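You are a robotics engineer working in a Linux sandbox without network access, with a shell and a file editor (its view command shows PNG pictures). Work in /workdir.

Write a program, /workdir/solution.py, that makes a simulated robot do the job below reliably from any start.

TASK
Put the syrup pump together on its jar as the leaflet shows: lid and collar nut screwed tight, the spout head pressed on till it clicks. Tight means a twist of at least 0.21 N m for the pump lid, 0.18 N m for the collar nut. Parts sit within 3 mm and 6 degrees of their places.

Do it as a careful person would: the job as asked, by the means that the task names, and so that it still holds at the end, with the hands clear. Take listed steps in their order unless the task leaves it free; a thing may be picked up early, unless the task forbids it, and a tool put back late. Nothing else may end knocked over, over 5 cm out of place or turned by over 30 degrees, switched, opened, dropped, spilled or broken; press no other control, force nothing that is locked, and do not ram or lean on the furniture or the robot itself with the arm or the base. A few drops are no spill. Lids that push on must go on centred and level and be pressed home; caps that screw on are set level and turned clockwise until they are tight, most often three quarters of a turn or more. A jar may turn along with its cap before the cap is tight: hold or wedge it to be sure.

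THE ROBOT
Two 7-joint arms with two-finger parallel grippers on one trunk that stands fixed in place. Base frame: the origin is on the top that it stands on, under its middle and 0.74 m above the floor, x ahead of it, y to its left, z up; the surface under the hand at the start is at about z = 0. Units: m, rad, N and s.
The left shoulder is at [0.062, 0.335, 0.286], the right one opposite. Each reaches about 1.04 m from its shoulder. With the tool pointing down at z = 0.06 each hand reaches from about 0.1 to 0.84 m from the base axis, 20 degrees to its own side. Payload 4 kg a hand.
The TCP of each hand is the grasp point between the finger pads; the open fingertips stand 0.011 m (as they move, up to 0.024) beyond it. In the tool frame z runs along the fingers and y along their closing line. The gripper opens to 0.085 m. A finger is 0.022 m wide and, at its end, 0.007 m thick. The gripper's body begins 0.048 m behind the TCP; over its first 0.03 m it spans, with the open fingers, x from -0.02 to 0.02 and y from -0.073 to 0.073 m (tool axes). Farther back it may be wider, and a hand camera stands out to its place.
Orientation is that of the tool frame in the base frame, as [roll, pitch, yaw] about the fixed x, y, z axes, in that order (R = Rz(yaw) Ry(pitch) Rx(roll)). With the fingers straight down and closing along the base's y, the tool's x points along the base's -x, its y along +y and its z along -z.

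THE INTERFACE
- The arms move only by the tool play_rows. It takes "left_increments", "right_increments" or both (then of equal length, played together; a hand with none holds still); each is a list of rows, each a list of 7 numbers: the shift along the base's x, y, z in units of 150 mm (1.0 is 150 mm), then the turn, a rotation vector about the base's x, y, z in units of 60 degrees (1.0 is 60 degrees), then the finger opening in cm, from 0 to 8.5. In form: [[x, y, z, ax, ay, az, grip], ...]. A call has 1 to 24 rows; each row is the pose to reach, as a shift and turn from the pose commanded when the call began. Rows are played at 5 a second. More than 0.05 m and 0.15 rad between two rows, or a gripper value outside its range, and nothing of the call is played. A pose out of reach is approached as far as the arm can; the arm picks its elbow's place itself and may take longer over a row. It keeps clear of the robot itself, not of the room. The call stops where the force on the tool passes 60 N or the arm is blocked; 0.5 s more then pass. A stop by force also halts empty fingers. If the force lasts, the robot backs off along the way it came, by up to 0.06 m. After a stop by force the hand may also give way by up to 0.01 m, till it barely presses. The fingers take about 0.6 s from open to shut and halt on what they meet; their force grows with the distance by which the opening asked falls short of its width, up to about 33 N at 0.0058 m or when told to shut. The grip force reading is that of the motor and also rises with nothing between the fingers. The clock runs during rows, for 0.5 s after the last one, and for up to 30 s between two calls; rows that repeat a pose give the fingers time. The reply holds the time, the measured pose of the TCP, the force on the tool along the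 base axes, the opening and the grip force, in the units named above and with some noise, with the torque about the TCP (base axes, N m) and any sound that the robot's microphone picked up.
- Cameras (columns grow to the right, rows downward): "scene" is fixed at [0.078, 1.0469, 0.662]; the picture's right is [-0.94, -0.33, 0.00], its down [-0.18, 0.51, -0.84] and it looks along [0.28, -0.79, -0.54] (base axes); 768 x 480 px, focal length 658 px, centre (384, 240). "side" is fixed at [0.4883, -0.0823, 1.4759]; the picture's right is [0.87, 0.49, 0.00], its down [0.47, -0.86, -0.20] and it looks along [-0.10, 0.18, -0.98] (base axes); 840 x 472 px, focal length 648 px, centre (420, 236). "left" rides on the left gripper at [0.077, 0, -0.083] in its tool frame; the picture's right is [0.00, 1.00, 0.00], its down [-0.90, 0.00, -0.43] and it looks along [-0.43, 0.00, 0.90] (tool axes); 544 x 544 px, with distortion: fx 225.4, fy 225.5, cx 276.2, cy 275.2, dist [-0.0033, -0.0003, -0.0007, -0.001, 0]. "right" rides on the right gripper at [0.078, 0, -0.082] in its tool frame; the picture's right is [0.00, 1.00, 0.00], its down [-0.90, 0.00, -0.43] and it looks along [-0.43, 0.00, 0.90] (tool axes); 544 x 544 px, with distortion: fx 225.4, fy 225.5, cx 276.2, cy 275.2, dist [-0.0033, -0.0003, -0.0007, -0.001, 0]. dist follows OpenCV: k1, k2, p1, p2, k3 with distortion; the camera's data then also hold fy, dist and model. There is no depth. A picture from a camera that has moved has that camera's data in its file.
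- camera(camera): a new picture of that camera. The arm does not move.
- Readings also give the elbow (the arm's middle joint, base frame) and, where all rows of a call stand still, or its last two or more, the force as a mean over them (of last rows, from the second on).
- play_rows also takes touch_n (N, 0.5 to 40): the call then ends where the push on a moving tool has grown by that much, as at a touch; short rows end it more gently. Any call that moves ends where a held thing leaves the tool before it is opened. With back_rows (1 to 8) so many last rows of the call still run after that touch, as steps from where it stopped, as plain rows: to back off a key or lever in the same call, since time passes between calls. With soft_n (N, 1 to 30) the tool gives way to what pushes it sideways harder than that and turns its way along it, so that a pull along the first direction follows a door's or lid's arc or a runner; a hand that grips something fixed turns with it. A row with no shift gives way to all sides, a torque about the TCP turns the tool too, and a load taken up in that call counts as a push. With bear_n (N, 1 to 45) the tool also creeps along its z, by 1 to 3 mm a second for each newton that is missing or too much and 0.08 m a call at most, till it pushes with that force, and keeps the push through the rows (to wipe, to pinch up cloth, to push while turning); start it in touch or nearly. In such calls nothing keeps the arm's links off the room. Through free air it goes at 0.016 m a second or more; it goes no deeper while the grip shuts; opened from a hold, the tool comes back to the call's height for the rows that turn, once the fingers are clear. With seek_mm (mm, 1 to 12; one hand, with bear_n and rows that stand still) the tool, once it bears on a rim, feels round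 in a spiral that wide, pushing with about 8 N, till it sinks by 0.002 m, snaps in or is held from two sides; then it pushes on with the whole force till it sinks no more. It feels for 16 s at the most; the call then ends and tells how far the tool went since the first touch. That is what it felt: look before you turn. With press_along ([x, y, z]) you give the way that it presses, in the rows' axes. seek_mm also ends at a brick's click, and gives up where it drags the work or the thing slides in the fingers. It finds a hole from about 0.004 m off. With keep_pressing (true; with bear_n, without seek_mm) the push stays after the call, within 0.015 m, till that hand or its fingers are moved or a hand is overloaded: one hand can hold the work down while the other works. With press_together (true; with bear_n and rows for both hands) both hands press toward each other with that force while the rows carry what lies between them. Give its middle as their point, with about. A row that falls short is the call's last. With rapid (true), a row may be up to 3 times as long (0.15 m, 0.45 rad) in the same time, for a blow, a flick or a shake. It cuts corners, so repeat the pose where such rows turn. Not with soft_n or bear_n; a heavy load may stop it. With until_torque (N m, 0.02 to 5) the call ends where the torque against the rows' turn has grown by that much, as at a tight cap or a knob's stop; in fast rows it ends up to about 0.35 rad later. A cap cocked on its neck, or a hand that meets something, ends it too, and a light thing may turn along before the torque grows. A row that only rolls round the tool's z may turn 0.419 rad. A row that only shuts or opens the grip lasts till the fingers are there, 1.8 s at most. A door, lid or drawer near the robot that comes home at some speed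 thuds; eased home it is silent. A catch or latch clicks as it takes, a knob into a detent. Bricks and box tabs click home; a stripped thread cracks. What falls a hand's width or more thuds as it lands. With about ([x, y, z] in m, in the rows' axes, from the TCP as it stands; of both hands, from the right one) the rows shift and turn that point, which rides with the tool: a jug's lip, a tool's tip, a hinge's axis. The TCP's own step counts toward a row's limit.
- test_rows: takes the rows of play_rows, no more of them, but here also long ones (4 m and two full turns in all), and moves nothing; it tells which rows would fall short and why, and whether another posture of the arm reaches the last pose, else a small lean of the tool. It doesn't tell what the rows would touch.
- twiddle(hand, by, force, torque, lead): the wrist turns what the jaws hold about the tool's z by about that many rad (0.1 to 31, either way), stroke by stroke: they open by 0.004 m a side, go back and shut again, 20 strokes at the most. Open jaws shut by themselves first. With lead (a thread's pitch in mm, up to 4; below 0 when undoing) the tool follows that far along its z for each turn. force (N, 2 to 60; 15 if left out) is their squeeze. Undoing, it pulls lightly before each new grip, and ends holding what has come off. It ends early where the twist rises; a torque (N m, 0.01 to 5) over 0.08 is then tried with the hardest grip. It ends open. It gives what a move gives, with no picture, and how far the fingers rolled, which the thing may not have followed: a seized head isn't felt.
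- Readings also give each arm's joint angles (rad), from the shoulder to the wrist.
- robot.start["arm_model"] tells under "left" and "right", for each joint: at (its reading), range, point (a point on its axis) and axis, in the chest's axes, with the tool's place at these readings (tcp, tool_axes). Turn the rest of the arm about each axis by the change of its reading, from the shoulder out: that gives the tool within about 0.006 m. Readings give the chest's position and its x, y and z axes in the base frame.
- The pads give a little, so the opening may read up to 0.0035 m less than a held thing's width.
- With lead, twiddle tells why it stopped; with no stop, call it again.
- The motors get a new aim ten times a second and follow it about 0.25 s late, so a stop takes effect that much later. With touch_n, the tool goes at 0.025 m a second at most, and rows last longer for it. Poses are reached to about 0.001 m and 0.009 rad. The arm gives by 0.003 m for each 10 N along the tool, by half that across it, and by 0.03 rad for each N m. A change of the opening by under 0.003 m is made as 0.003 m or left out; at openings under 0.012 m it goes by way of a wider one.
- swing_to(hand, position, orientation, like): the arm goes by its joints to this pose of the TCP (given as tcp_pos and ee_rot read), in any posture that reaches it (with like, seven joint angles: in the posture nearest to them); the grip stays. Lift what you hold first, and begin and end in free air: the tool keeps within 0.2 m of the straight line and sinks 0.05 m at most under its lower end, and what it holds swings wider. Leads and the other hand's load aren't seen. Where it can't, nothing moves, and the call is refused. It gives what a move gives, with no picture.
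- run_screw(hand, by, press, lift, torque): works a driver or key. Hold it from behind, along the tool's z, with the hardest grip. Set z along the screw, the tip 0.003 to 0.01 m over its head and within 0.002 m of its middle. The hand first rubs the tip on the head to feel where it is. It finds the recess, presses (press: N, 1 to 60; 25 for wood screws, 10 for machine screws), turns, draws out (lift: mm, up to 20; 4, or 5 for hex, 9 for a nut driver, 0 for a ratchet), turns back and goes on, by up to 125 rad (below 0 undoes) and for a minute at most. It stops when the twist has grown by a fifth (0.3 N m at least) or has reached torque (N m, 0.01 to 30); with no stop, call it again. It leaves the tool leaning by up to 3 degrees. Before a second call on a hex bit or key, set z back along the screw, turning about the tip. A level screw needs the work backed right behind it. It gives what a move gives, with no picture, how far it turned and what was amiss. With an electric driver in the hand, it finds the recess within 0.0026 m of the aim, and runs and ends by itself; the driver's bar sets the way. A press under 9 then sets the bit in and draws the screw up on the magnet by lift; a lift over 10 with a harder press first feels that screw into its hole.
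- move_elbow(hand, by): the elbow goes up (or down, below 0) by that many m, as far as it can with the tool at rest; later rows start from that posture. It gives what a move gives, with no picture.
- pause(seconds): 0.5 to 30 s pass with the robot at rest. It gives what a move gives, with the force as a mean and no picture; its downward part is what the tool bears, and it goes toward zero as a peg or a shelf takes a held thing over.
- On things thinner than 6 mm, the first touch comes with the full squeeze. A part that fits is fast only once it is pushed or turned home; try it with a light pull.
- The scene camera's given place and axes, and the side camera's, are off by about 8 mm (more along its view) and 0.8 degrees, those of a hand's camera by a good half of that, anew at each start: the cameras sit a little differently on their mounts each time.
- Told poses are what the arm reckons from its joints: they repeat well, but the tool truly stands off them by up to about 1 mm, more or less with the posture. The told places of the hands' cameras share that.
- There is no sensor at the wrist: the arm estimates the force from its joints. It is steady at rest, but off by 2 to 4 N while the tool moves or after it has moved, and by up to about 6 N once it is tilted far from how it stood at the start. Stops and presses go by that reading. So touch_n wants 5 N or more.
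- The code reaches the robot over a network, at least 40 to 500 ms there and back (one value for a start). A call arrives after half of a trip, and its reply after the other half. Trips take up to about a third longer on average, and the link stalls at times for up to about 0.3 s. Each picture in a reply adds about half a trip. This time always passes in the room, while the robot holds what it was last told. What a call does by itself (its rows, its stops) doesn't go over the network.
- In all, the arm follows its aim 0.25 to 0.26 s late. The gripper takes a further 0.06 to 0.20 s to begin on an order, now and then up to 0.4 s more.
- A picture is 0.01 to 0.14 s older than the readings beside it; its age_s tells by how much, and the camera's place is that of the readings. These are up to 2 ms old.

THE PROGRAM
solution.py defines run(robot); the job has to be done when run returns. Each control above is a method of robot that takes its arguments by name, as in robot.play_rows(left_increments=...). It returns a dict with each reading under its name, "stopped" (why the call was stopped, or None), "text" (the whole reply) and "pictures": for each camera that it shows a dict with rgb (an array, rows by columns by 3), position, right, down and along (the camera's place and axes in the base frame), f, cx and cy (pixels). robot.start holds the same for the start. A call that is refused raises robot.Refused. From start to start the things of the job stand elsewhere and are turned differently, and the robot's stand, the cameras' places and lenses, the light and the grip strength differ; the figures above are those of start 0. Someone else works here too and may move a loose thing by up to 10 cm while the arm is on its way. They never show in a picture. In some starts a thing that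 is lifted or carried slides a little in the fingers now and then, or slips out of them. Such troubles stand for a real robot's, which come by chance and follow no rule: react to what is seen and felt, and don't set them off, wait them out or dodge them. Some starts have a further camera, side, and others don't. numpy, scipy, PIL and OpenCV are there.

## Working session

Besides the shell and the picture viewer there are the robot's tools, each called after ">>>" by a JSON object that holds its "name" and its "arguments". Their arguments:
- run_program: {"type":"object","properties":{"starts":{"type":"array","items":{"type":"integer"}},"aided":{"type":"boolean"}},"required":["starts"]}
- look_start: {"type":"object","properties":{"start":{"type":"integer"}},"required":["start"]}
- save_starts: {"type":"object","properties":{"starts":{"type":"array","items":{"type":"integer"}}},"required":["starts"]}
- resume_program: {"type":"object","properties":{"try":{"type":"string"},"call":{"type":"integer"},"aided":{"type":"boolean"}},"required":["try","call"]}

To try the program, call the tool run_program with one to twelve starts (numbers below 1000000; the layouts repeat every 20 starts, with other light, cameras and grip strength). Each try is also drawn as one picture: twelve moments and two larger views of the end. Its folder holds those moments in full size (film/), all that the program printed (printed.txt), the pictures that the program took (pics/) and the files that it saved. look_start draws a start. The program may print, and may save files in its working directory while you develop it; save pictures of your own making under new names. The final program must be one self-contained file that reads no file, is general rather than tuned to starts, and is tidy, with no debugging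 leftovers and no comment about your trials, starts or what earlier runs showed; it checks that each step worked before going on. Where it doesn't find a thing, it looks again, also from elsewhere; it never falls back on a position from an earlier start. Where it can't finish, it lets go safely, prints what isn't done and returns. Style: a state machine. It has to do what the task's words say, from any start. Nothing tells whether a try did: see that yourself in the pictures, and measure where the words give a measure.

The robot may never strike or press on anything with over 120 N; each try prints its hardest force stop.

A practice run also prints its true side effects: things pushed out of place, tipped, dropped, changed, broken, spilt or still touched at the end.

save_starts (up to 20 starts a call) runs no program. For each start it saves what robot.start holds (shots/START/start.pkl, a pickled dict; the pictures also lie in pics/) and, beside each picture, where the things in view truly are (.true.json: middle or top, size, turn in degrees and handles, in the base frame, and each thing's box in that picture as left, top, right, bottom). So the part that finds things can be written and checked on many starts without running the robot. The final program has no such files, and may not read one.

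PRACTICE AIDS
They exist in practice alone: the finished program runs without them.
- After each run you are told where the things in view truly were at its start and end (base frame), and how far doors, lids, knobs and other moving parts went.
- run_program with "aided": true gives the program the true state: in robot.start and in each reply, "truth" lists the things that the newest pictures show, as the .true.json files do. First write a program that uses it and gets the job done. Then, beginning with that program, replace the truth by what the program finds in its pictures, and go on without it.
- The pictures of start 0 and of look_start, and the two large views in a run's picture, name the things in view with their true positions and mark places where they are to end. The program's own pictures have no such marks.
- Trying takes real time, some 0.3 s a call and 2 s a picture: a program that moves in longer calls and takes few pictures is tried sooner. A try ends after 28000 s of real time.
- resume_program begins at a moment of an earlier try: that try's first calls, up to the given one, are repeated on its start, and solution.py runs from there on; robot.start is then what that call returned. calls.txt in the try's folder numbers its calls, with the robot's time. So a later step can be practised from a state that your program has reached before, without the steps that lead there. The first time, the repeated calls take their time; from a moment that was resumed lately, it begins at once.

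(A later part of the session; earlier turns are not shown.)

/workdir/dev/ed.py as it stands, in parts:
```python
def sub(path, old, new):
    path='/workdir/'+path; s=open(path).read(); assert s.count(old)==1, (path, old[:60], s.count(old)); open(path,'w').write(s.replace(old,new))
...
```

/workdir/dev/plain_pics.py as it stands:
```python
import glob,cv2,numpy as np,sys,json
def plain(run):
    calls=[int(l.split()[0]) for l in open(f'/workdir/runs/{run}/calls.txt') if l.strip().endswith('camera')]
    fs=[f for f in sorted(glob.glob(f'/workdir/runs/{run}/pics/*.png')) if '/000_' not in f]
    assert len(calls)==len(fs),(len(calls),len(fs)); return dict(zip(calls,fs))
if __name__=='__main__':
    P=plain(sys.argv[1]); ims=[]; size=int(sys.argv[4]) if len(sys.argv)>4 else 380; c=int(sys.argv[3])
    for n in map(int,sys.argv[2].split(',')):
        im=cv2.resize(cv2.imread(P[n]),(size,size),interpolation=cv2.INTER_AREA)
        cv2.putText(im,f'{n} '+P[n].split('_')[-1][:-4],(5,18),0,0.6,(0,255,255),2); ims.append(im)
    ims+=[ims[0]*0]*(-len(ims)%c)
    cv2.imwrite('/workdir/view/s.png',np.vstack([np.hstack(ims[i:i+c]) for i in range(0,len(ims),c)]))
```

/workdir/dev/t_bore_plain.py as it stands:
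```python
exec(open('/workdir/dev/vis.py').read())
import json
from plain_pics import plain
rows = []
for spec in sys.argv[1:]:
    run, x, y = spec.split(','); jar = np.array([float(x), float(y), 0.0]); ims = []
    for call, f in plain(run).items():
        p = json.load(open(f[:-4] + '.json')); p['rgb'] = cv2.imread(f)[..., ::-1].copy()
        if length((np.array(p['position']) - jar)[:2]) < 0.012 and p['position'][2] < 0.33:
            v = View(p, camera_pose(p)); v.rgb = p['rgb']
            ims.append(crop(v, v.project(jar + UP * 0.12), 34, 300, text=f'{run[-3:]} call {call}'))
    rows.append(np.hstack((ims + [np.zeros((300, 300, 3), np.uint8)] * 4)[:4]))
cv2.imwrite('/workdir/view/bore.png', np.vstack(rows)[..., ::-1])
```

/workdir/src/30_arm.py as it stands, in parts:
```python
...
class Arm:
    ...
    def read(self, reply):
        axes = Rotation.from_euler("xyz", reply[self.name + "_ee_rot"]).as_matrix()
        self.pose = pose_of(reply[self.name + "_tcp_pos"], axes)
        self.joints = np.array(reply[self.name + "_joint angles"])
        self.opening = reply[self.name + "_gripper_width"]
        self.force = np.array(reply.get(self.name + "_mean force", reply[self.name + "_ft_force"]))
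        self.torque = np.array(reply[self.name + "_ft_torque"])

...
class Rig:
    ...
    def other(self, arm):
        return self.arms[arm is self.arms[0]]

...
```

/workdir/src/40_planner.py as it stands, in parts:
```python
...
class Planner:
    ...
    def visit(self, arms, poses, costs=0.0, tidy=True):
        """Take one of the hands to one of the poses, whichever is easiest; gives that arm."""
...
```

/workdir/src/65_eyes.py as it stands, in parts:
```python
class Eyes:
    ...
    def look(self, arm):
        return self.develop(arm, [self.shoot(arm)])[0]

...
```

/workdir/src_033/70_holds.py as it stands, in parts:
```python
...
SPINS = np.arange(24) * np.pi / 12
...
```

```bash
cd /workdir && md5sum solution.py && cat src_033/*.py | md5sum && diff -ru src_033 src | head -300; ls; wc -l src/*.py
```

```text
8e0ce1716d56f4082d8067fb1b86dbad  solution.py
8e0ce1716d56f4082d8067fb1b86dbad  -
diff -ru src_033/30_arm.py src/30_arm.py
--- src_033/30_arm.py	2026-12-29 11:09:22.811268878 +0000
+++ src/30_arm.py	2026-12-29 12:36:31.107570087 +0000
@@ -32,7 +32,7 @@
 
 
 class Arm:
-    """One arm: its model, its last readings and the pose that it was last told."""
+    """One arm: its model, its last readings, the pose that it was last told, and how dazzled its camera is."""
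 
     # Spheres along the links: from joint, to joint, share of the way, radius.
     LINKS = np.array([(1, 3, 0.4, 0.055), (1, 3, 0.6, 0.055), (1, 3, 0.8, 0.06), (1, 3, 1.0, 0.07),
@@ -55,7 +55,7 @@
         self.base = self.points[0] * (1, 1, 0)
         self.read(start)
         self.aim, self.aim_readings, self.order = self.pose, 1, FULL_OPENING
-        self.load = NO_LOAD
+        self.load, self.glare = NO_LOAD, 0.0
 
     def read(self, reply):
         axes = Rotation.from_euler("xyz", reply[self.name + "_ee_rot"]).as_matrix()
diff -ru src_033/40_planner.py src/40_planner.py
--- src_033/40_planner.py	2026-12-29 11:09:22.811254268 +0000
+++ src/40_planner.py	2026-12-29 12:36:31.107838967 +0000
@@ -76,7 +76,10 @@
         return np.where(room > (0.022 if alone else 0.012), cost, np.inf)
 
     def ease(self, arm, *stations):
-        """For stacks of poses passed in turn: the strain of the best posture for each, with the other arm away."""
+        """For stacks of poses passed in turn: the strain of the best posture for each, with the other arm away.
+
+        An arm with a dazzled camera is worse off everywhere.
+        """
         joints, good = arm.postures(stations[0], SWIVELS[:3])
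         kinds, wound = good.shape[1], np.maximum(0, np.abs(joints[:, 0, 6]) - 2.2)
         cost = np.full(good.size, np.inf)
@@ -87,7 +90,7 @@
             worst = np.maximum(worst, np.where(good, self.strain(arm, joints, alone=True), np.inf))
         cost[index] = worst
         trespass = np.maximum(0, 0.42 - length((stations[-1][:, :3, 3] - self.rig.other(arm).base)[:, :2]))
-        return cost.reshape(-1, kinds).min(axis=1) + 8 * trespass + wound
+        return cost.reshape(-1, kinds).min(axis=1) + 8 * trespass + wound + 8 * arm.glare
 
     def follow(self, arm, joints, paths):
         """Predict the postures along equally long paths: (paths, poses, 7), and which paths can be followed."""
diff -ru src_033/60_finding.py src/60_finding.py
--- src_033/60_finding.py	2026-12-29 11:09:22.811309988 +0000
+++ src/60_finding.py	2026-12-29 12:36:31.106896827 +0000
@@ -16,13 +16,23 @@
     return np.stack([x, y, np.zeros_like(x)], axis=-1)
 
 
+def top_samples(views, image_of):
+    """The pixels that show the middle of the top, taken from an image of each view."""
+    spots = top_grid([(0.03, -0.36), (0.63, 0.42)], 0.018).reshape(-1, 3)
+    return np.vstack([look_up(image_of(view), view.project(spots[view.sees(spots)])) for view in views])
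+
+
 def wood_shade(views):
     """The usual shade of the top in these views."""
-    spots = top_grid([(0.03, -0.36), (0.63, 0.42)], 0.018).reshape(-1, 3)
-    samples = np.vstack([look_up(view.shades(), view.project(spots[view.sees(spots)])) for view in views])
+    samples = top_samples(views, View.shades)
     return np.median(samples[samples[:, 0] < np.percentile(samples[:, 0], 30) + 0.12], axis=0)
 
 
+def glare_in(views):
+    """The share of the top that is burnt out in these views, beyond what glints and white things make up."""
+    return max(0.0, np.mean(np.median(top_samples(views, lambda view: view.tones), axis=1) > 245) - 0.1)
+
+
 def top_corners(views):
     """Two opposite corners of the top: where a rectangle of its size, either way round, covers the most wood."""
     grid = top_grid([(-0.4, -1.1), (1.4, 1.1)], 0.005)
diff -ru src_033/65_eyes.py src/65_eyes.py
--- src_033/65_eyes.py	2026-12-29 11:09:22.811282218 +0000
+++ src/65_eyes.py	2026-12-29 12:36:31.107213007 +0000
@@ -35,7 +35,7 @@
             view.block(view.free, covers)
             views.append(view)
         if arm not in self.woods:
-            self.woods[arm] = wood_shade(views)
+            self.woods[arm], arm.glare = wood_shade(views), glare_in(views)
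         for view, (_, tool, _) in zip(views, shots):
             view.wood, view.tool = self.woods[arm], tool
         return views
diff -ru src_033/80_job.py src/80_job.py
--- src_033/80_job.py	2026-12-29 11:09:22.811354698 +0000
+++ src/80_job.py	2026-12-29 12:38:41.229339001 +0000
@@ -13,7 +13,10 @@
 
 
 class Job:
-    """plan is the move in hand, and inside the pose of the held part in the tool's frame."""
+    """plan is the move in hand, and inside the pose of the held part in the tool's frame.
+
+    watcher is the arm whose camera checks the pump, and doubts counts each arm's checks since one was passed.
+    """
 
     def __init__(self, robot):
         self.rig = Rig(robot)
@@ -23,6 +26,7 @@
         self.eyes = Eyes(self.rig, self.world)
         self.done, self.driven, self.counts, self.turned = [], set(), Counter(), Counter()
         self.plan, self.inside, self.label_read = None, None, False
+        self.watcher, self.doubts = None, Counter()
 
     def run(self):
         state = self.survey
@@ -46,8 +50,11 @@
     # ---- Looking round
 
     def survey(self):
-        """Look at the whole top with both hands, each turned four ways."""
-        views, first = [], self.world.top is None
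+        """Look at the whole top with both hands, each turned four ways.
+
+        What a dazzled camera keeps from being found is sought again in the other one's views alone.
+        """
+        views, first = {}, self.world.top is None
         for arm in reversed(self.rig.arms):
             side, shots = np.sign(arm.base[1]), []
             unwind = -np.sign(arm.joints[6] * arm.axes[6, 2])
@@ -59,8 +66,11 @@
                 except NoWay:
                     continue
                 shots.append(self.eyes.shoot(arm))
-            views += self.eyes.develop(arm, shots or [self.eyes.shoot(arm)])
-        self.eyes.update(views)
+            views[arm] = self.eyes.develop(arm, shots or [self.eyes.shoot(arm)])
+        self.eyes.update(list(chain(*views.values())))
+        for arm in self.rig.arms:
+            if arm.glare:
+                self.eyes.update(views[self.rig.other(arm)], keep=True)
         self.label_read = False
         if first and any(thing not in self.world.poses for thing in THINGS):
             return self.search
@@ -395,23 +405,26 @@
             raise Setback(f"the fingers did not shut on the {part.name}")
 
     def check(self):
-        """See that the part sits where it should; if it does not, it is to be driven home or put in anew."""
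-        part, views = self.part, []
+        """See that the part sits where it should; if it does not, it is to be driven home or put in anew.
+
+        The hand at work looks, unless its camera is dazzled or the last check was its own and failed.
+        """
+        part, views, worker = self.part, [], self.plan and self.plan.arm
+        self.watcher = min(self.rig.arms, key=lambda arm: self.doubts[arm] + 8 * arm.glare - 0.5 * (arm is worker))
+        self.doubts[self.watcher] += 1
         height = part.seat if part in self.driven else part.landing
         self.world.stack(part, shift(z=height))
         if part in IN_BORE:
             return self.check_bore
         for attempt in range(3):
-            at_hand = attempt == 0 and self.plan and self.on_axis(self.plan.arm.pose, 0.09)
-            views.append(self.eyes.look(self.plan.arm) if at_hand else self.look_at_pump(2.1 * attempt))
+            at_hand = attempt == 0 and self.on_axis(self.watcher.pose, 0.09) and self.watcher is worker
+            views.append(self.eyes.look(worker) if at_hand else self.look_at_pump(2.1 * attempt))
             if part is SPOUT and attempt == 0:
                 views.append(self.look_at_pump(0, down_the_axis=True))
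             self.confirm(JAR, views)
             score, place = self.eyes.find_on_pump(part, height, views)
             if score > LIKELY and part.sits_true(place, height):
-                if part in self.driven or part not in DRIVEN:
-                    self.done.append(part)
-                return self.choose
+                return self.passed
         print(f"check: the {part.name} is not in its place")
         if self.count("failed checks") > MAX_FAILED_CHECKS:
             return self.finish
@@ -433,19 +446,24 @@
             view = self.look_at_pump(np.pi * attempt, down_the_axis=True)
             self.confirm(JAR, [view])
             if (bore_contrast(view, self.world.poses[JAR]) > BALL_CONTRAST) == (part is BALL):
-                self.done.append(part)
-                return self.choose
+                return self.passed
         print(f"check: the {part.name} is not in the barrel")
         self.world.take(part)
         return self.survey
 
+    def passed(self):
+        """The part is done, unless it is still to be driven home."""
+        self.doubts.clear()
+        if self.part in self.driven or self.part not in DRIVEN:
+            self.done.append(self.part)
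+        return self.choose
+
     def look_at_pump(self, bearing, down_the_axis=False):
         """A view from above the pump, with the hand or the camera over it; a bearing over 0 turns the hand."""
-        arms = [self.plan.arm] if self.plan else self.rig.arms
         top = self.world.poses[JAR] @ shift(z=self.world.pump().height + 0.05)
-        aside = shift(*-self.eyes.mounts[arms[0]][:2, 3], 0.02) if down_the_axis else np.eye(4)
+        aside = shift(*-self.eyes.mounts[self.watcher][:2, 3], 0.02) if down_the_axis else np.eye(4)
         poses = np.array([top @ turn(z=spin) @ POINT_DOWN @ aside for spin in SPINS[::2]])
-        return self.eyes.look(self.planner.visit(arms, poses, np.cos(SPINS[::2] - bearing) * (bearing > 0)))
+        return self.eyes.look(self.planner.visit([self.watcher], poses, np.cos(SPINS[::2] - bearing) * (bearing > 0)))
 
     # ---- When things go wrong
 
__pycache__
build.py
dev
pics
runs
shots
solution.py
src
src_015
src_016
src_017
src_018
src_025
src_027
src_030
src_031
src_033
start0
view
   146 src/10_geometry.py
   149 src/15_shapes.py
   224 src/20_parts.py
   220 src/30_arm.py
   286 src/40_planner.py
   192 src/50_vision.py
   221 src/60_finding.py
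   167 src/65_eyes.py
   184 src/70_holds.py
   502 src/80_job.py
  2291 total
```

```bash
cd /workdir && export OMP_NUM_THREADS=1 && python3 dev/t_bore_plain.py 034_start203,0.409,-0.075 034_start204,0.174,-0.012 034_start205,0.195,0.094; ls -la view/bore.png
```

```text
-rw-r--r-- 1 agent agent 729150 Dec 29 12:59 view/bore.png
```

View /workdir/view/bore.png

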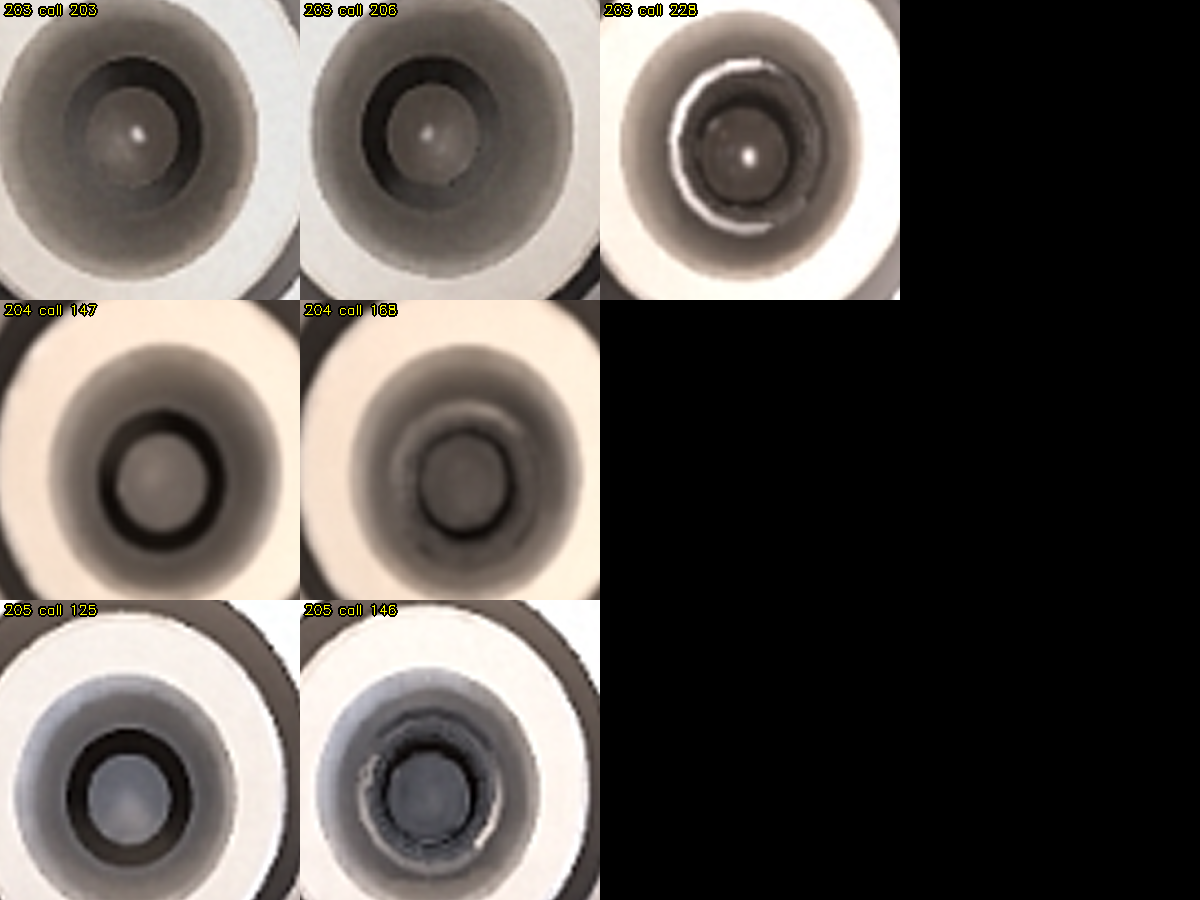

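```bash
cd /workdir && cat src/80_job.py
```

```text
# ----------------------------------------------------------------------------
# The job: each state is a method that does one step, checks it and returns the next state
# ----------------------------------------------------------------------------

SURVEY_STATIONS = [(0.36, 0.22), (0.33, 0.20), (0.38, 0.24), (0.30, 0.20)]
SURVEY_HEIGHT = 0.36
MAX_SETBACKS, MAX_PLANS, MAX_SEARCHES, MAX_FAILED_CHECKS = 8, 20, 4, 5
LIGHT_TWIST, FIRM_TWIST = dict(bear_n=10, until_torque=0.42), dict(bear_n=16, until_torque=0.62)
BALL_CONTRAST = 0.53
TROUBLES = Setback, ValueError, LookupError  # a fit or a plan that cannot be worked out counts as a setback too


class Job:
    """plan is the move in hand, and inside the pose of the held part in the tool's frame.

    watcher is the arm whose camera checks the pump, and doubts counts each arm's checks since one was passed.
    """

    def __init__(self, robot):
        self.rig = Rig(robot)
        self.world = World(self.rig.arms)
        self.planner = Planner(self.rig, self.world)
        self.chooser = Chooser(self.planner)
        self.eyes = Eyes(self.rig, self.world)
        self.done, self.driven, self.counts, self.turned = [], set(), Counter(), Counter()
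        self.plan, self.inside, self.label_read = None, None, False
        self.watcher, self.doubts = None, Counter()

    def run(self):
        state = self.survey
        while state:
            try:
                state = state()
            except TROUBLES as setback:
                print(f"{state.__name__}: {setback}")
                state = self.recover if self.count("setbacks") <= MAX_SETBACKS else self.finish

    @property
    def part(self):
        """The part whose turn it is."""
        return STEPS[min(len(self.done), len(STEPS) - 1)]

    def count(self, what):
        """Count one more of something for the present step, and give the sum."""
        self.counts[what, self.part] += 1
        return self.counts[what, self.part]

    # ---- Looking round

    def survey(self):
        """Look at the whole top with both hands, each turned four ways.

        What a dazzled camera keeps from being found is sought again in the other one's views alone.
        """
        views, first = {}, self.world.top is None
        for arm in reversed(self.rig.arms):
            side, shots = np.sign(arm.base[1]), []
            unwind = -np.sign(arm.joints[6] * arm.axes[6, 2])
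            arm.order = FULL_OPENING
            for quarter, (x, y) in enumerate(SURVEY_STATIONS):
                station = pointing_down((x, side * y, SURVEY_HEIGHT), unwind * quarter * np.pi / 2)
                try:
                    self.planner.try_in_turn([(arm, station)], tidy=not first)
                except NoWay:
                    continue
                shots.append(self.eyes.shoot(arm))
            views[arm] = self.eyes.develop(arm, shots or [self.eyes.shoot(arm)])
        self.eyes.update(list(chain(*views.values())))
        for arm in self.rig.arms:
            if arm.glare:
                self.eyes.update(views[self.rig.other(arm)], keep=True)
        self.label_read = False
        if first and any(thing not in self.world.poses for thing in THINGS):
            return self.search
        loose = self.part in self.world.poses and self.part not in self.world.stacked
        return self.check if loose and self.on_axis(self.world.poses[self.part]) else self.choose

    def search(self):
        """Look for what is missing from closer by: where something like it showed, and then all over the top."""
        round_ = self.count("searches")
        if round_ > MAX_SEARCHES:
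            return self.finish
        inset = np.array([(0.14 + 0.06 * round_, 0.06 + 0.06 * round_), (-0.1, -0.05)])
        grid, yaws = top_grid(self.world.top + inset, 0.27).reshape(-1, 3), SPINS[::3]
        for spots, heights in ((self.eyes.hunches, (0.12, 0.2, 0.28)), (grid, (0.31, 0.37))):
            views = []
            for spot in spots:
                poses = np.array([pointing_down(spot + UP * height, yaw) for height in heights for yaw in yaws])
                costs = np.add.outer(15 * np.array(heights), np.cos(yaws - 2.4 * (round_ + len(views)))).ravel()
                with suppress(NoWay):
                    views.append(self.eyes.look(self.planner.visit(self.rig.arms, poses, costs)))
            if views:
                self.eyes.update(views, keep=True)
            if all(thing in self.world.poses for thing in THINGS):
                break
        return self.choose

    def read_label(self):
        """The spout is to point a quarter turn from the jar's label: look for that from all round, then squarely."""
        sightings = []
        for arm in self.rig.arms:
            arm.order = FULL_OPENING
        readings = (self.sight_label(bearing * np.pi / 4, sightings) for bearing in (0, 4, 2, 6, 1, 5, 3, 7))
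        facing = next((reading for reading in readings if reading is not None), None)
        if facing is None:
            print("the jar's label could not be seen, so the spout may point another way than in the leaflet")
        else:
            squarely = self.sight_label(facing, sightings)
            yaw = (facing if squarely is None else squarely) + np.pi / 2
            self.world.put(JAR, pose_of(self.world.poses[JAR][:3, 3]) @ turn(z=yaw))
        self.label_read = True
        return self.choose

    def sight_label(self, bearing, sightings):
        """Add a view of the jar's wall from about that bearing; gives the way that the label faces, or None."""
        choices = [(bearing + aside, distance, height) for aside in (0, 0.3, -0.3)
                   for distance, height in ((0.17, 0.245), (0.12, 0.25), (0.23, 0.28))]
        poses = np.array([pointing_down(self.world.poses[JAR][:3, 3] + heading(angle) * distance + UP * height,
                                        angle + np.pi) for angle, distance, height in choices])
        costs = [abs(angle - bearing) + 5 * height for angle, _, height in choices]
        try:
            view = self.eyes.look(self.planner.visit(self.rig.arms, poses, costs))
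        except NoWay:
            return None
        self.confirm(JAR, [view])
        sightings.append((view, self.world.poses[JAR]))
        return label_bearing(sightings)

    def confirm(self, thing, views):
        """Refit a thing that should be in view, and give how far that moved it."""
        before = self.world.poses[thing]
        pose = self.eyes.refind(thing, views)[1]
        if not self.eyes.is_there(thing, pose, views):
            self.eyes.misses.append((thing, before))
            raise Setback(f"the {thing.name} is not where it was")
        self.world.put(thing, pose)
        return length(transform(pose, thing.corners) - transform(before, thing.corners)).max()

    # ---- Taking a part

    def choose(self):
        """Decide what to take next, with which hand and by which hold."""
        part = self.part
        if len(self.done) == len(STEPS) or self.count("plans") > MAX_PLANS:
            return self.finish
        if JAR not in self.world.poses or part not in self.world.poses:
            return self.search
        if part is SPOUT and not self.label_read:
            return self.read_label
        if part in self.world.stacked and (part in self.driven or part not in DRIVEN):
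            return self.check
        plan = self.chooser.to_drive(part) if part in self.world.stacked else self.chooser.to_build(part)
        if plan is None:
            self.eyes.misses.append((part, self.world.poses[part]))
            raise Setback(f"no hand can take the {part.name} as it lies")
        self.plan = plan
        return self.approach

    @property
    def grasp(self):
        """The tool pose of the planned hold."""
        return self.world.poses[self.plan.part] @ self.plan.hold.pose

    def approach(self):
        """Bring the hand over the part, and go on only if two looks agree on where it is."""
        _, part, arm, hold, target, _ = self.plan
        thing, grasp = JAR if part in self.world.stacked else part, self.grasp
        later = [] if target is None else [shift(z=rise) @ target @ hold.pose for rise in (0, 0.12)]
        arm.order = hold.width + PLAY
        hovers = [grasp @ shift(x, y, -0.07) for x, y in ((-0.035, 0), (-0.02, 0.03), (-0.02, -0.03), (0, 0))]
        hovers = [hover for hover in hovers
                  if self.planner.hand_clearance(between(grasp @ BACK_OFF, hover, 3), arm.order).min() > 0.012]
        hovers = [*[hovers[i] for i in np.argsort(-self.eyes.sights(arm, hovers, thing))[:2]], grasp @ BACK_OFF]
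        try:
            self.planner.park(self.rig.other(arm), [grasp, *later])
            self.planner.try_in_turn([(arm, hover) for hover in hovers], then=[grasp @ BACK_OFF, grasp])
        except NoWay:
            self.chooser.shunned.append((arm, grasp))
            return self.choose
        views = [self.eyes.look(arm)]
        if thing is part and self.eyes.lies_otherwise(part, views) or self.confirm(thing, views) > 0.005:
            return self.choose
        self.rig.insist(self.rig.glide(arm, self.grasp @ BACK_OFF, self.grasp @ shift(z=-0.035)))
        views.append(self.eyes.look(arm))
        if self.confirm(thing, views) > 0.0025 or self.planner.hand_clearance(self.grasp[None], arm.order)[0] < -0.001:
            return self.choose
        return self.grip

    def grip(self):
        """Feel the way in, shut the fingers and check the width."""
        _, part, arm, hold, target, _ = self.plan
        self.rig.insist(self.rig.glide(arm, self.grasp @ shift(z=-0.03)))
        self.rig.glide(arm, self.grasp, step=0.005, touch_n=10)
        arrived = length(gap(arm.pose, self.grasp)[0]) < 0.003
        if arrived:
            self.rig.set_fingers(arm, 0)
        if not (arrived and self.holding(0.0023)):
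            self.chooser.shunned.append((arm, self.grasp))
            self.eyes.misses.append((part, self.world.poses[part]))
            self.let_go()
            raise Setback(f"the fingers did not get hold of the {part.name}")
        if target is None:
            return self.press if part is SPOUT else self.screw
        self.world.take(part)
        self.take_up(inverse(hold.pose))
        return self.lift

    def holding(self, excess=0.004):
        return -0.005 < self.plan.arm.opening - self.plan.hold.width < excess

    def take_up(self, inside):
        """Note where the held part sits in the tool's frame."""
        points = transform(inside, self.plan.part.cloud[::2])
        self.inside, self.plan.arm.load = inside, np.column_stack([points, np.full(len(points), 0.003)])

    def look_at_load(self):
        """Take a view, and see that the part is still in the fingers and how it sits there."""
        view = self.eyes.look(self.plan.arm)
        if not self.holding():
            raise Setback(f"the {self.plan.part.name} slipped out of the fingers")
        if self.plan.part not in IN_BORE:
            self.take_up(fit_held(self.plan.part, view, self.inside))
        view.block(view.free, [transform(view.tool @ self.inside, hull) for hull in self.plan.part.hulls])
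        return view

    def lift(self):
        """Lift the part clear of where it lay."""
        arm = self.plan.arm
        rise = max(0.02, self.over_pump() - self.foot_height()) if self.on_axis(arm.pose @ self.inside) else 0.02
        self.rig.insist(self.rig.glide(arm, shift(z=rise) @ arm.aim))
        return self.align if self.plan.final else self.set_down

    def on_axis(self, pose, within=0.015):
        return JAR in self.world.poses and length((pose - self.world.poses[JAR])[:2, 3]) < within

    def over_pump(self):
        return self.world.pump().height + 0.019

    def set_down(self):
        """Put the part down in the open."""
        _, part, arm, _, target, _ = self.plan
        down = target @ inverse(self.inside)
        self.planner.park(self.rig.other(arm), [down])
        self.planner.travel(arm, shift(z=0.03) @ down, then=[down, down @ BACK_OFF])
        self.look_at_load()
        self.rig.insist(self.rig.glide(arm, shift(z=0.02) @ target @ inverse(self.inside)))
        self.lower(shift(z=-0.003) @ target @ inverse(self.inside))
        self.world.put(part, target)
        self.let_go()
        if part.stays(target):
            return self.choose
        away = between(arm.aim, arm.aim @ shift(z=-0.09), 9)
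        blocked = self.planner.hand_clearance(away, arm.order, skip=[part]) < 0.005
        self.rig.play(arm, away[:max(1, np.argmax(np.r_[blocked, True]))])
        return self.survey

    # ---- Building it in

    def tool_for(self, height):
        """The tool pose that holds the part upright on the pump's axis, with its foot at that height."""
        jar, part = self.world.poses[JAR], self.plan.part
        spin = 0.0 if part is SPOUT else yaw_of(self.plan.target @ self.plan.hold.pose @ self.inside) - yaw_of(jar)
        return jar @ shift(z=height) @ turn(z=spin) @ inverse(self.inside)

    def align(self):
        """Measure the pump and the held part with the same camera, and bring the part over its place."""
        _, part, arm, _, _, _ = self.plan
        if self.count("plans") > MAX_PLANS:
            return self.finish
        over, low = self.tool_for(self.over_pump()), self.tool_for(part.release)
        self.planner.park(self.rig.other(arm), [over, low])
        beside = [between(over, moved(over, out * distance + UP * 0.015), 4)
                  for out in heading(SPINS[::3]) for distance in (0.05, 0.11, 0.18)]
        stands = np.array([over, *[way[-1] for way in beside
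                                   if self.planner.hand_clearance(way, arm.opening, arm.load).min() > 0.006]])
        costs = (length((stands - arm.aim)[:, :2, 3]) + 2 * length((stands - over)[:, :2, 3])
                 + 0.005 * np.maximum(0, 140 - self.eyes.sights(arm, stands, JAR, [(part, self.inside)])))
        stands = [*stands[np.argsort(costs)[:3]], over]
        self.planner.try_in_turn([(arm, stand) for stand in stands], then=[over, low, low @ BACK_OFF])
        views = [self.look_at_load()]
        if self.confirm(JAR, views) > 0.008:
            return self.align
        if not self.on_axis(arm.pose @ self.inside, 0.04):
            self.rig.insist(self.rig.glide(arm, self.tool_for(self.over_pump())))
            views.append(self.look_at_load())
            if self.confirm(JAR, views) > 0.005:
                return self.align
        self.rig.insist(self.rig.glide(arm, self.tool_for(self.over_pump() - 0.011)))
        return self.insert

    def lower(self, goal):
        """Feel the way down to the goal, as far as the fingers stay clear."""
        arm = self.plan.arm
        path = between(arm.aim, goal, 80)
        blocked = self.planner.hand_clearance(path, arm.opening + 0.004) < 0.0005
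        self.rig.glide(arm, path[max(0, np.argmax(np.r_[blocked, True]) - 1)], step=0.004, touch_n=8)
        if not self.holding():
            raise Setback(f"the {self.plan.part.name} slipped out of the fingers")

    def foot_height(self):
        return (self.plan.arm.pose @ self.inside)[2, 3]

    def insert(self):
        """Lower the part into its place; if it stands too high, feel round for the way in, or measure again."""
        _, part, arm, _, _, _ = self.plan
        highest = part.release + 0.001
        self.lower(self.tool_for(part.landing - 0.003))
        if self.foot_height() > highest:
            self.lower(self.tool_for(part.landing - 0.003))
        if self.foot_height() > highest:
            reply = self.rig.stay(arm, 3, bear_n=8, seek_mm=4, press_along=[0, 0, -1])
            highest += 0.003 * ("two sides" in (reply["stopped"] or ""))
            self.lower(shift(z=part.landing - 0.003 - self.foot_height()) @ arm.aim)
        if self.foot_height() <= highest:
            self.world.stack(part, shift(z=part.landing))
            self.inside, arm.load = None, NO_LOAD
            return self.press if part is SPOUT else self.release
        print(f"insert: the {part.name} stands {1000 * (self.foot_height() - part.landing):.0f} mm high")
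        self.rig.insist(self.rig.glide(arm, shift(z=self.over_pump() - self.foot_height()) @ arm.aim))
        if self.count("jams") % 2 == 0:
            raise Setback(f"the {part.name} does not go into its place")
        return self.align

    def press(self):
        """Set the spout head true if it is not, and press it on, harder and harder, till it clicks."""
        arm, jar, place = self.plan.arm, self.world.poses[JAR], self.world.stacked[SPOUT]
        true = shift(z=place[2, 3])
        if length(gap(place, true)[1]) > DEGREE:
            self.rig.glide(arm, jar @ true @ inverse(jar @ place) @ arm.aim, until_torque=0.42)
        for force in (15, 25, 35, 45, 45) if place[2, 3] > SPOUT.seat + 0.003 else ():
            if "snap" in self.rig.stay(arm, 6, bear_n=force, press_along=[0, 0, -1])["text"]:
                break
        self.driven.add(SPOUT)
        return self.release

    def release(self):
        self.let_go()
        return self.check

    def let_go(self):
        """Open the fingers and draw the hand back along them."""
        arm = self.plan.arm
        self.rig.glide(arm, arm.pose)
        self.rig.set_fingers(arm, self.plan.hold.width + PLAY)
        self.inside, arm.load = None, NO_LOAD
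        self.rig.glide(arm, arm.aim @ BACK_OFF)

    def screw(self):
        """Turn the part clockwise, stroke by stroke, till it stops and a firmer twist from a fresh grip stops too."""
        _, part, arm, _, _, _ = self.plan
        stops, free, limit = 0, part.thread - 0.7, max(part.thread, self.turned[part]) + np.pi
        while stops < 2:
            if self.turned[part] > limit or self.count("strokes") > 80:
                raise Setback(f"the {part.name} does not get tight")
            if self.free_roll(1) + self.free_roll(-1) < 0.5:
                self.chooser.shunned.append((arm, arm.pose))
                raise Setback(f"the {arm.name} arm has no room to turn the {part.name}")
            careful = stops or self.turned[part] > free - 0.1
            angle = min(self.free_roll(1), 0.5 if careful else free - self.turned[part])
            effort = FIRM_TWIST if stops else LIGHT_TWIST
            stopped = angle > 0.05 and self.twist(angle, 0.022 if careful else ROW_TURN, effort)
            stops = stops + 1 if stopped else 0
            if stops == 1 or stops == 0 and self.free_roll(1) < 0.3:
                wanted = part.thread + 0.7 - self.turned[part] - self.free_roll(1)
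                self.regrip(min(self.free_roll(-1), max(0.7, wanted)))
        self.driven.add(part)
        return self.release

    def free_roll(self, sense):
        """How far the hand can roll about its own axis, clockwise (1) or back (-1)."""
        arm, planner = self.plan.arm, self.planner
        path = np.array([arm.aim @ turn(z=sense * ROW_TURN * row) for row in range(1, ROWS_PER_CALL + 1)])
        joints = planner.follow(arm, arm.joints[None], path[None])[0][0]
        room_now = planner.arm_clearance(arm, arm.joints[None])[0]
        good = ((arm.slack(joints) > min(0.2, arm.slack(arm.joints) - 0.02))
                & (planner.arm_clearance(arm, joints) > min(0.03, room_now - 0.003))
                & (planner.hand_clearance(path, self.plan.hold.width + PLAY, skip=[JAR, *self.world.stacked]) > 0.008))
        return ROW_TURN * np.argmin(np.r_[good, False])

    def twist(self, angle, step, effort):
        """One stroke, pressing down so that the jar stays; tells whether the torque stopped it.

        The hand circles the pump's axis as it turns, which tells where that is.
        """
        arm, jar = self.plan.arm, self.world.poses[JAR]
        start, rows = arm.pose, int(np.ceil(angle / step - 1e-6))
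        _, reply = self.rig.play(arm, [arm.aim @ turn(z=angle * row / rows) for row in range(1, rows + 1)], **effort)
        self.world.put(JAR, moved(jar, ((start + arm.pose) / 2 - jar)[:3, 3] * (1, 1, 0)))
        self.turned[self.plan.part] += wrap(yaw_of(start) - yaw_of(arm.pose) - 2) + 2
        return "torque" in (reply["stopped"] or "")

    def regrip(self, back):
        """Open, roll back round the pump's axis and grip again."""
        _, part, arm, hold, _, _ = self.plan
        self.rig.glide(arm, arm.pose)
        self.rig.set_fingers(arm, hold.width + PLAY)
        foot = np.interp(self.turned[part], (0, part.thread), (part.landing, part.seat))
        start = self.world.poses[JAR] @ shift(z=foot) @ hold.pose
        start = start @ turn(z=wrap(yaw_of(start) - yaw_of(arm.aim)))
        self.rig.insist(self.rig.glide(arm, start, start @ turn(z=-back / 2), start @ turn(z=-back)))
        self.rig.set_fingers(arm, 0)
        if not self.holding():
            raise Setback(f"the fingers did not shut on the {part.name}")

    def check(self):
        """See that the part sits where it should; if it does not, it is to be driven home or put in anew.

        The hand at work looks, unless its camera is dazzled or the last check was its own and failed.
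        """
        part, views, worker = self.part, [], self.plan and self.plan.arm
        self.watcher = min(self.rig.arms, key=lambda arm: self.doubts[arm] + 8 * arm.glare - 0.5 * (arm is worker))
        self.doubts[self.watcher] += 1
        height = part.seat if part in self.driven else part.landing
        self.world.stack(part, shift(z=height))
        if part in IN_BORE:
            return self.check_bore
        for attempt in range(3):
            at_hand = attempt == 0 and self.on_axis(self.watcher.pose, 0.09) and self.watcher is worker
            views.append(self.eyes.look(worker) if at_hand else self.look_at_pump(2.1 * attempt))
            if part is SPOUT and attempt == 0:
                views.append(self.look_at_pump(0, down_the_axis=True))
            self.confirm(JAR, views)
            score, place = self.eyes.find_on_pump(part, height, views)
            if score > LIKELY and part.sits_true(place, height):
                return self.passed
        print(f"check: the {part.name} is not in its place")
        if self.count("failed checks") > MAX_FAILED_CHECKS:
            return self.finish
        if score > LIKELY and (part in self.driven or self.turned[part]):
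            self.driven.discard(part)
            self.world.stack(part, pose_of(UP * place[2, 3], place[:3, :3] if part is SPOUT else np.eye(3)))
            return self.choose
        self.driven.discard(part)
        self.world.take(part)
        if score < LIKELY:
            return self.survey
        self.world.put(part, self.world.poses[JAR] @ place)
        return self.choose

    def check_bore(self):
        """Look straight down the barrel to see that the ball, or the spring round it, lies on its floor."""
        part = self.part
        for attempt in range(2):
            view = self.look_at_pump(np.pi * attempt, down_the_axis=True)
            self.confirm(JAR, [view])
            if (bore_contrast(view, self.world.poses[JAR]) > BALL_CONTRAST) == (part is BALL):
                return self.passed
        print(f"check: the {part.name} is not in the barrel")
        self.world.take(part)
        return self.survey

    def passed(self):
        """The part is done, unless it is still to be driven home."""
        self.doubts.clear()
        if self.part in self.driven or self.part not in DRIVEN:
            self.done.append(self.part)
        return self.choose

    def look_at_pump(self, bearing, down_the_axis=False):
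        """A view from above the pump, with the hand or the camera over it; a bearing over 0 turns the hand."""
        top = self.world.poses[JAR] @ shift(z=self.world.pump().height + 0.05)
        aside = shift(*-self.eyes.mounts[self.watcher][:2, 3], 0.02) if down_the_axis else np.eye(4)
        poses = np.array([top @ turn(z=spin) @ POINT_DOWN @ aside for spin in SPINS[::2]])
        return self.eyes.look(self.planner.visit([self.watcher], poses, np.cos(SPINS[::2] - bearing) * (bearing > 0)))

    # ---- When things go wrong

    def recover(self):
        """Set down what is still held, draw the hand back and take a fresh look."""
        held = self.inside is not None and self.holding()
        if held and self.count("set-downs") < 4:
            plan = self.chooser.to_set_down(self.plan, self.inside)
            if plan:
                self.plan = plan
                self.set_down()
        fell_in = self.inside is not None and self.plan.part in IN_BORE and self.on_axis(self.plan.arm.pose, 0.04)
        self.empty_hand()
        return self.check if fell_in else self.survey

    def empty_hand(self):
        """Let go, but of a carried part only once it is as low as it will go."""
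        if self.inside is not None and self.holding():
            self.lower(shift(z=-0.5) @ self.plan.arm.aim)
        if self.plan and self.plan.arm.order == 0:
            self.let_go()

    def finish(self):
        """Take the hands clear and say what, if anything, is not done."""
        for step in (self.empty_hand, *[partial(self.planner.park, arm) for arm in self.rig.arms]):
            try:
                step()
            except TROUBLES as setback:
                print(f"finish: {setback}")
        missing = [part.name for part in STEPS if part not in self.done]
        print("not done: " + ", ".join(missing) if missing else "the pump is put together")
        return None


def run(robot):
    Job(robot).run()
```

```bash
cd /workdir && export OMP_NUM_THREADS=1 && python3 - <<'E'
exec(open('dev/ed.py').read())
sub('src/80_job.py','''        return self.eyes.look(self.planner.visit([self.watcher], poses, np.cos(SPINS[::2] - bearing) * (bearing > 0)))
''','''        costs = np.cos(SPINS[::2] - bearing) * (bearing > 0)
        with suppress(NoWay):
            return self.eyes.look(self.planner.visit([self.watcher], poses, costs))
        return self.eyes.look(self.planner.visit([self.rig.other(self.watcher)], poses, costs))
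''')
E
grep -n "STATES" dev/wrap.py; cat dev/wrap.py; sed -n 1,60p dev/common.py; grep -n "def visit" -A28 src/40_planner.py
```

```text
5:STATES = 'survey search read_label choose approach grip lift set_down align insert press release screw check check_bore recover finish'.split()
62:    for name in STATES: setattr(job, name, wrapped(name, getattr(job, name)))

# ---- development wrapper
import builtins, traceback
np.set_printoptions(precision=1, suppress=True, linewidth=200)
STATES = 'survey search read_label choose approach grip lift set_down align insert press release screw check check_bore recover finish'.split()
MAX_SETBACKS = 5
def dev_job(robot):
    out = open('out.txt', 'w'); G = globals(); real_print = builtins.print
    def note(*a): real_print(*a, file=out, flush=True)
    def both(*a):
        note(*a)
        if not str(a[0]).startswith('   #'): real_print(*a)
    G['print'] = both; G['note'] = note
    spy = Spy(robot); job = Job(spy); job.spy = spy
    def truth(name):
        for t in spy.log[-1]['reply'].get('truth', []):
            if t['name'] == name: return truth_pose(t)
    def err(thing, T):
        U = truth(thing.name)
        if U is None or T is None: return 'no truth'
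        a = np.arccos(np.clip(abs(T[:3, 2] @ U[:3, 2]) if thing is BARREL else T[:3, 2] @ U[:3, 2], -1, 1)) if thing.round or thing is SPRING else length(gap(T, U)[1])
        c = UP * 0.0695 if thing is BARREL else thing.centre
        return f'err {(transform(T, c) - transform(U, c)) * 1000} {a / DEGREE * (thing is not BALL):.1f}deg'
    job.err = err; job.truth = truth
    E = job.eyes
    def patch(obj, name, after):
        f = obj[name] if isinstance(obj, dict) else getattr(obj, name)
        def g(*a, **k):
            r = f(*a, **k); after(r, *a, **k); return r
        obj.__setitem__(name, g) if isinstance(obj, dict) else setattr(obj, name, g)
    patch(E, 'refind', lambda r, th, *a, **k: spy.tag.startswith(('survey', 'search')) or note(f'      refind {th.name} {r[0]:.2f} {err(th, r[1])}'))
    patch(E, 'find_on_pump', lambda r, p, h, v: note(f'      on pump {p.name} {r[0]:.2f} off {(r[1][:3, 3] - UP * h) * 1000} lean {lean_of(r[1]) / DEGREE:.1f} yaw {yaw_of(r[1]) / DEGREE:.1f} {err(p, job.world.poses[JAR] @ r[1])}'))
    patch(G, 'fit_held', lambda r, p, v, i: note(f'      held {p.name} change {(transform(r, p.centre) - transform(i, p.centre)) * 1000} {length(gap(r, i)[1]) / DEGREE:.1f}deg {err(p, v.tool @ r)}'))
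    patch(E, 'is_there', lambda r, th, *a: r or note(f'      NOT THERE {th.name}'))
    patch(E, 'lies_otherwise', lambda r, p, v: r and note(f'      LIES OTHERWISE {p.name} {err(p, job.world.poses[p])}'))
    patch(G, 'bore_contrast', lambda r, *a: note(f'      bore {r:.2f}'))
    def after_label(r, v):
        U = truth(JAR.name); note(f'      label {r if r is None else round(r / DEGREE + 90)} true {U is not None and round(yaw_of(U) / DEGREE)}')
    patch(G, 'label_bearing', after_label)
    def after_update(r, *a, **k):
        T = {}
        for e in spy.log[-60:]:
            if e['tag'] == spy.tag: T.update({t['name']: t for t in e['reply'].get('truth', [])})
        spy.log.append(dict(n=spy.n, call='note', tag=spy.tag, args={}, reply=dict(truth=list(T.values()))))
        note('      top', (job.world.top.ravel() * 100).round(), 'walls', job.world.walls)
        for th in THINGS: note('      ', th.name, job.world.poses[th][:3, 3] * 1000 if th in job.world.poses else 'MISSING', err(th, job.world.poses.get(th)))
    patch(E, 'update', after_update)
    def after_shoot(r, arm):
        spy.log[-1]['world'] = dict(poses={t.name: T for t, T in job.world.poses.items()}, stacked={t.name: T for t, T in job.world.stacked.items()}, inside=job.inside, top=job.world.top)
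    patch(E, 'shoot', after_shoot)
    patch(job, 'twist', lambda r, *a: note(f'      twist {a[0]:.2f} -> {r} total {job.turned[job.plan.part]:.2f}', spy.st(job.plan.arm)))
    patch(job, 'lower', lambda r, *a: note('      lower', spy.st(job.plan.arm), f'foot {1000 * job.foot_height():.1f}', err(job.plan.part, job.plan.arm.pose @ job.inside)))
    def wrapped(name, f):
        def g():
            if spy.last['clock'] > 1500: raise RuntimeError('dev time limit')
            spy.tag = f'{name} {job.part.name}'; t0 = time.process_time(); note(f'#{spy.n} t={spy.last["clock"]:.0f} {spy.tag}')
            r = f(); p = job.plan
            if name == 'choose' and p: note(f'      plan {p.arm.name} {p.part.name} cost {p.cost:.2f} tilt {180 - lean_of(p.hold.pose) / DEGREE:.0f} to lean {-1 if p.target is None else lean_of(p.target) / DEGREE:.0f} w {p.hold.width:.4f} final {p.final} cpu {time.process_time() - t0:.1f}')
            if name in ('grip', 'press'): note('      ', spy.st(p.arm))
            return r
        g.__name__ = name; return g
    for name in STATES: setattr(job, name, wrapped(name, getattr(job, name)))
    return job
def run(robot):
    job = dev_job(robot)
    try: job.run()
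    except Exception: print(traceback.format_exc()[-1500:])
    finally: job.spy.save()


import pickle, time
PARTS = {p.name: p for p in THINGS}
def truth_pose(t):
    part = PARTS.get(t['name']); yaw = t['yaw'] * DEGREE; tilt = t['tilt'] * DEGREE
    R = turn(z=yaw) @ turn(x=tilt) if t['name'] != 'valve ball' else np.eye(4)
    off = shift(z=-t['size'][2] / 2)
    if part is SPOUT: off = off @ shift(x=-0.032)
    return shift(*t['centre']) @ R @ off
STD = ('clock','_tcp_pos','_ee_rot','_ft_force','_ft_torque','_gripper_width','_grip_force','_joint angles','_elbow','chest','joints allow','mean force','stops so far','taken')
class Spy:
    """Wraps the robot: logs every call."""
    def __init__(s, robot, strip=False):
        s.robot = robot; s.Refused = robot.Refused; s.start = robot.start; s.log = []; s.n = 0; s.tag = ''; s.last = robot.start
        s.truth = {t['name']: t for t in robot.start.get('truth', [])}
        s.log.append(dict(n=0, call='start', tag='', args={}, reply=robot.start))
    def __getattr__(s, name):
        f = getattr(s.robot, name)
        def g(**kw):
            s.n += 1
            try: r = f(**kw)
            except s.Refused as e:
                print('   #%d refused %s %s' % (s.n, name, e)); raise
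            if 'clock' in r: s.last = r
            if name == 'camera': s.truth.update({t['name']: t for t in r.get('truth', [])})
            s.log.append(dict(n=s.n, call=name, tag=s.tag, args=kw, reply=r))
            ex = [l for l in r['text'].split('\n') if not any(k in l.split(':')[0] for k in STD)]
            if ex: print('   #%d %s: %s' % (s.n, name, ' | '.join(ex)))
            return r
        return g
    def st(s, arm):
        l = s.last; h = arm.name
        return f"#{s.n} t={l['clock']} p={l[h+'_tcp_pos']} yaw={l[h+'_ee_rot'][2]} q7={l[h+'_joint angles'][6]} F={l[h+'_ft_force']} T={l[h+'_ft_torque']} w={l[h+'_gripper_width']} g={l[h+'_grip_force']}"
    def save(s): pickle.dump(s.log, open('log.pkl', 'wb'))
265:    def visit(self, arms, poses, costs=0.0, tidy=True):
266-        """Take one of the hands to one of the poses, whichever is easiest; gives that arm."""
267-        costs = np.where(self.hand_clearance(poses, FULL_OPENING) > 0.02, costs, np.inf)
268-        options = []
269-        for arm in arms:
270-            offset, rotation = gap(np.tile(arm.aim, (len(poses), 1, 1)), poses)
271-            total = costs + self.ease(arm, poses) + 2 * length(offset) + 0.2 * length(rotation)
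272-            options += [(total[i], arm, poses[i]) for i in np.flatnonzero(np.isfinite(total))]
273-        return self.try_in_turn([option[1:] for option in sorted(options, key=lambda option: option[0])[:4]], tidy)
274-
275-    def try_in_turn(self, options, tidy=False, then=()):
276-        """Travel to the first (arm, pose) to which there is a way; tidy parks the other arm first."""
277-        for arm, pose in options:
278-            try:
279-                if tidy:
280-                    self.park(self.rig.other(arm), [pose])
281-                if length(np.array(gap(arm.aim, pose))).max() > 0.02 or len(then):
282-                    self.travel(arm, pose, then)
283-                return arm
284-            except NoWay:
285-                continue
286-        raise NoWay("none of the wanted poses can be reached")
```

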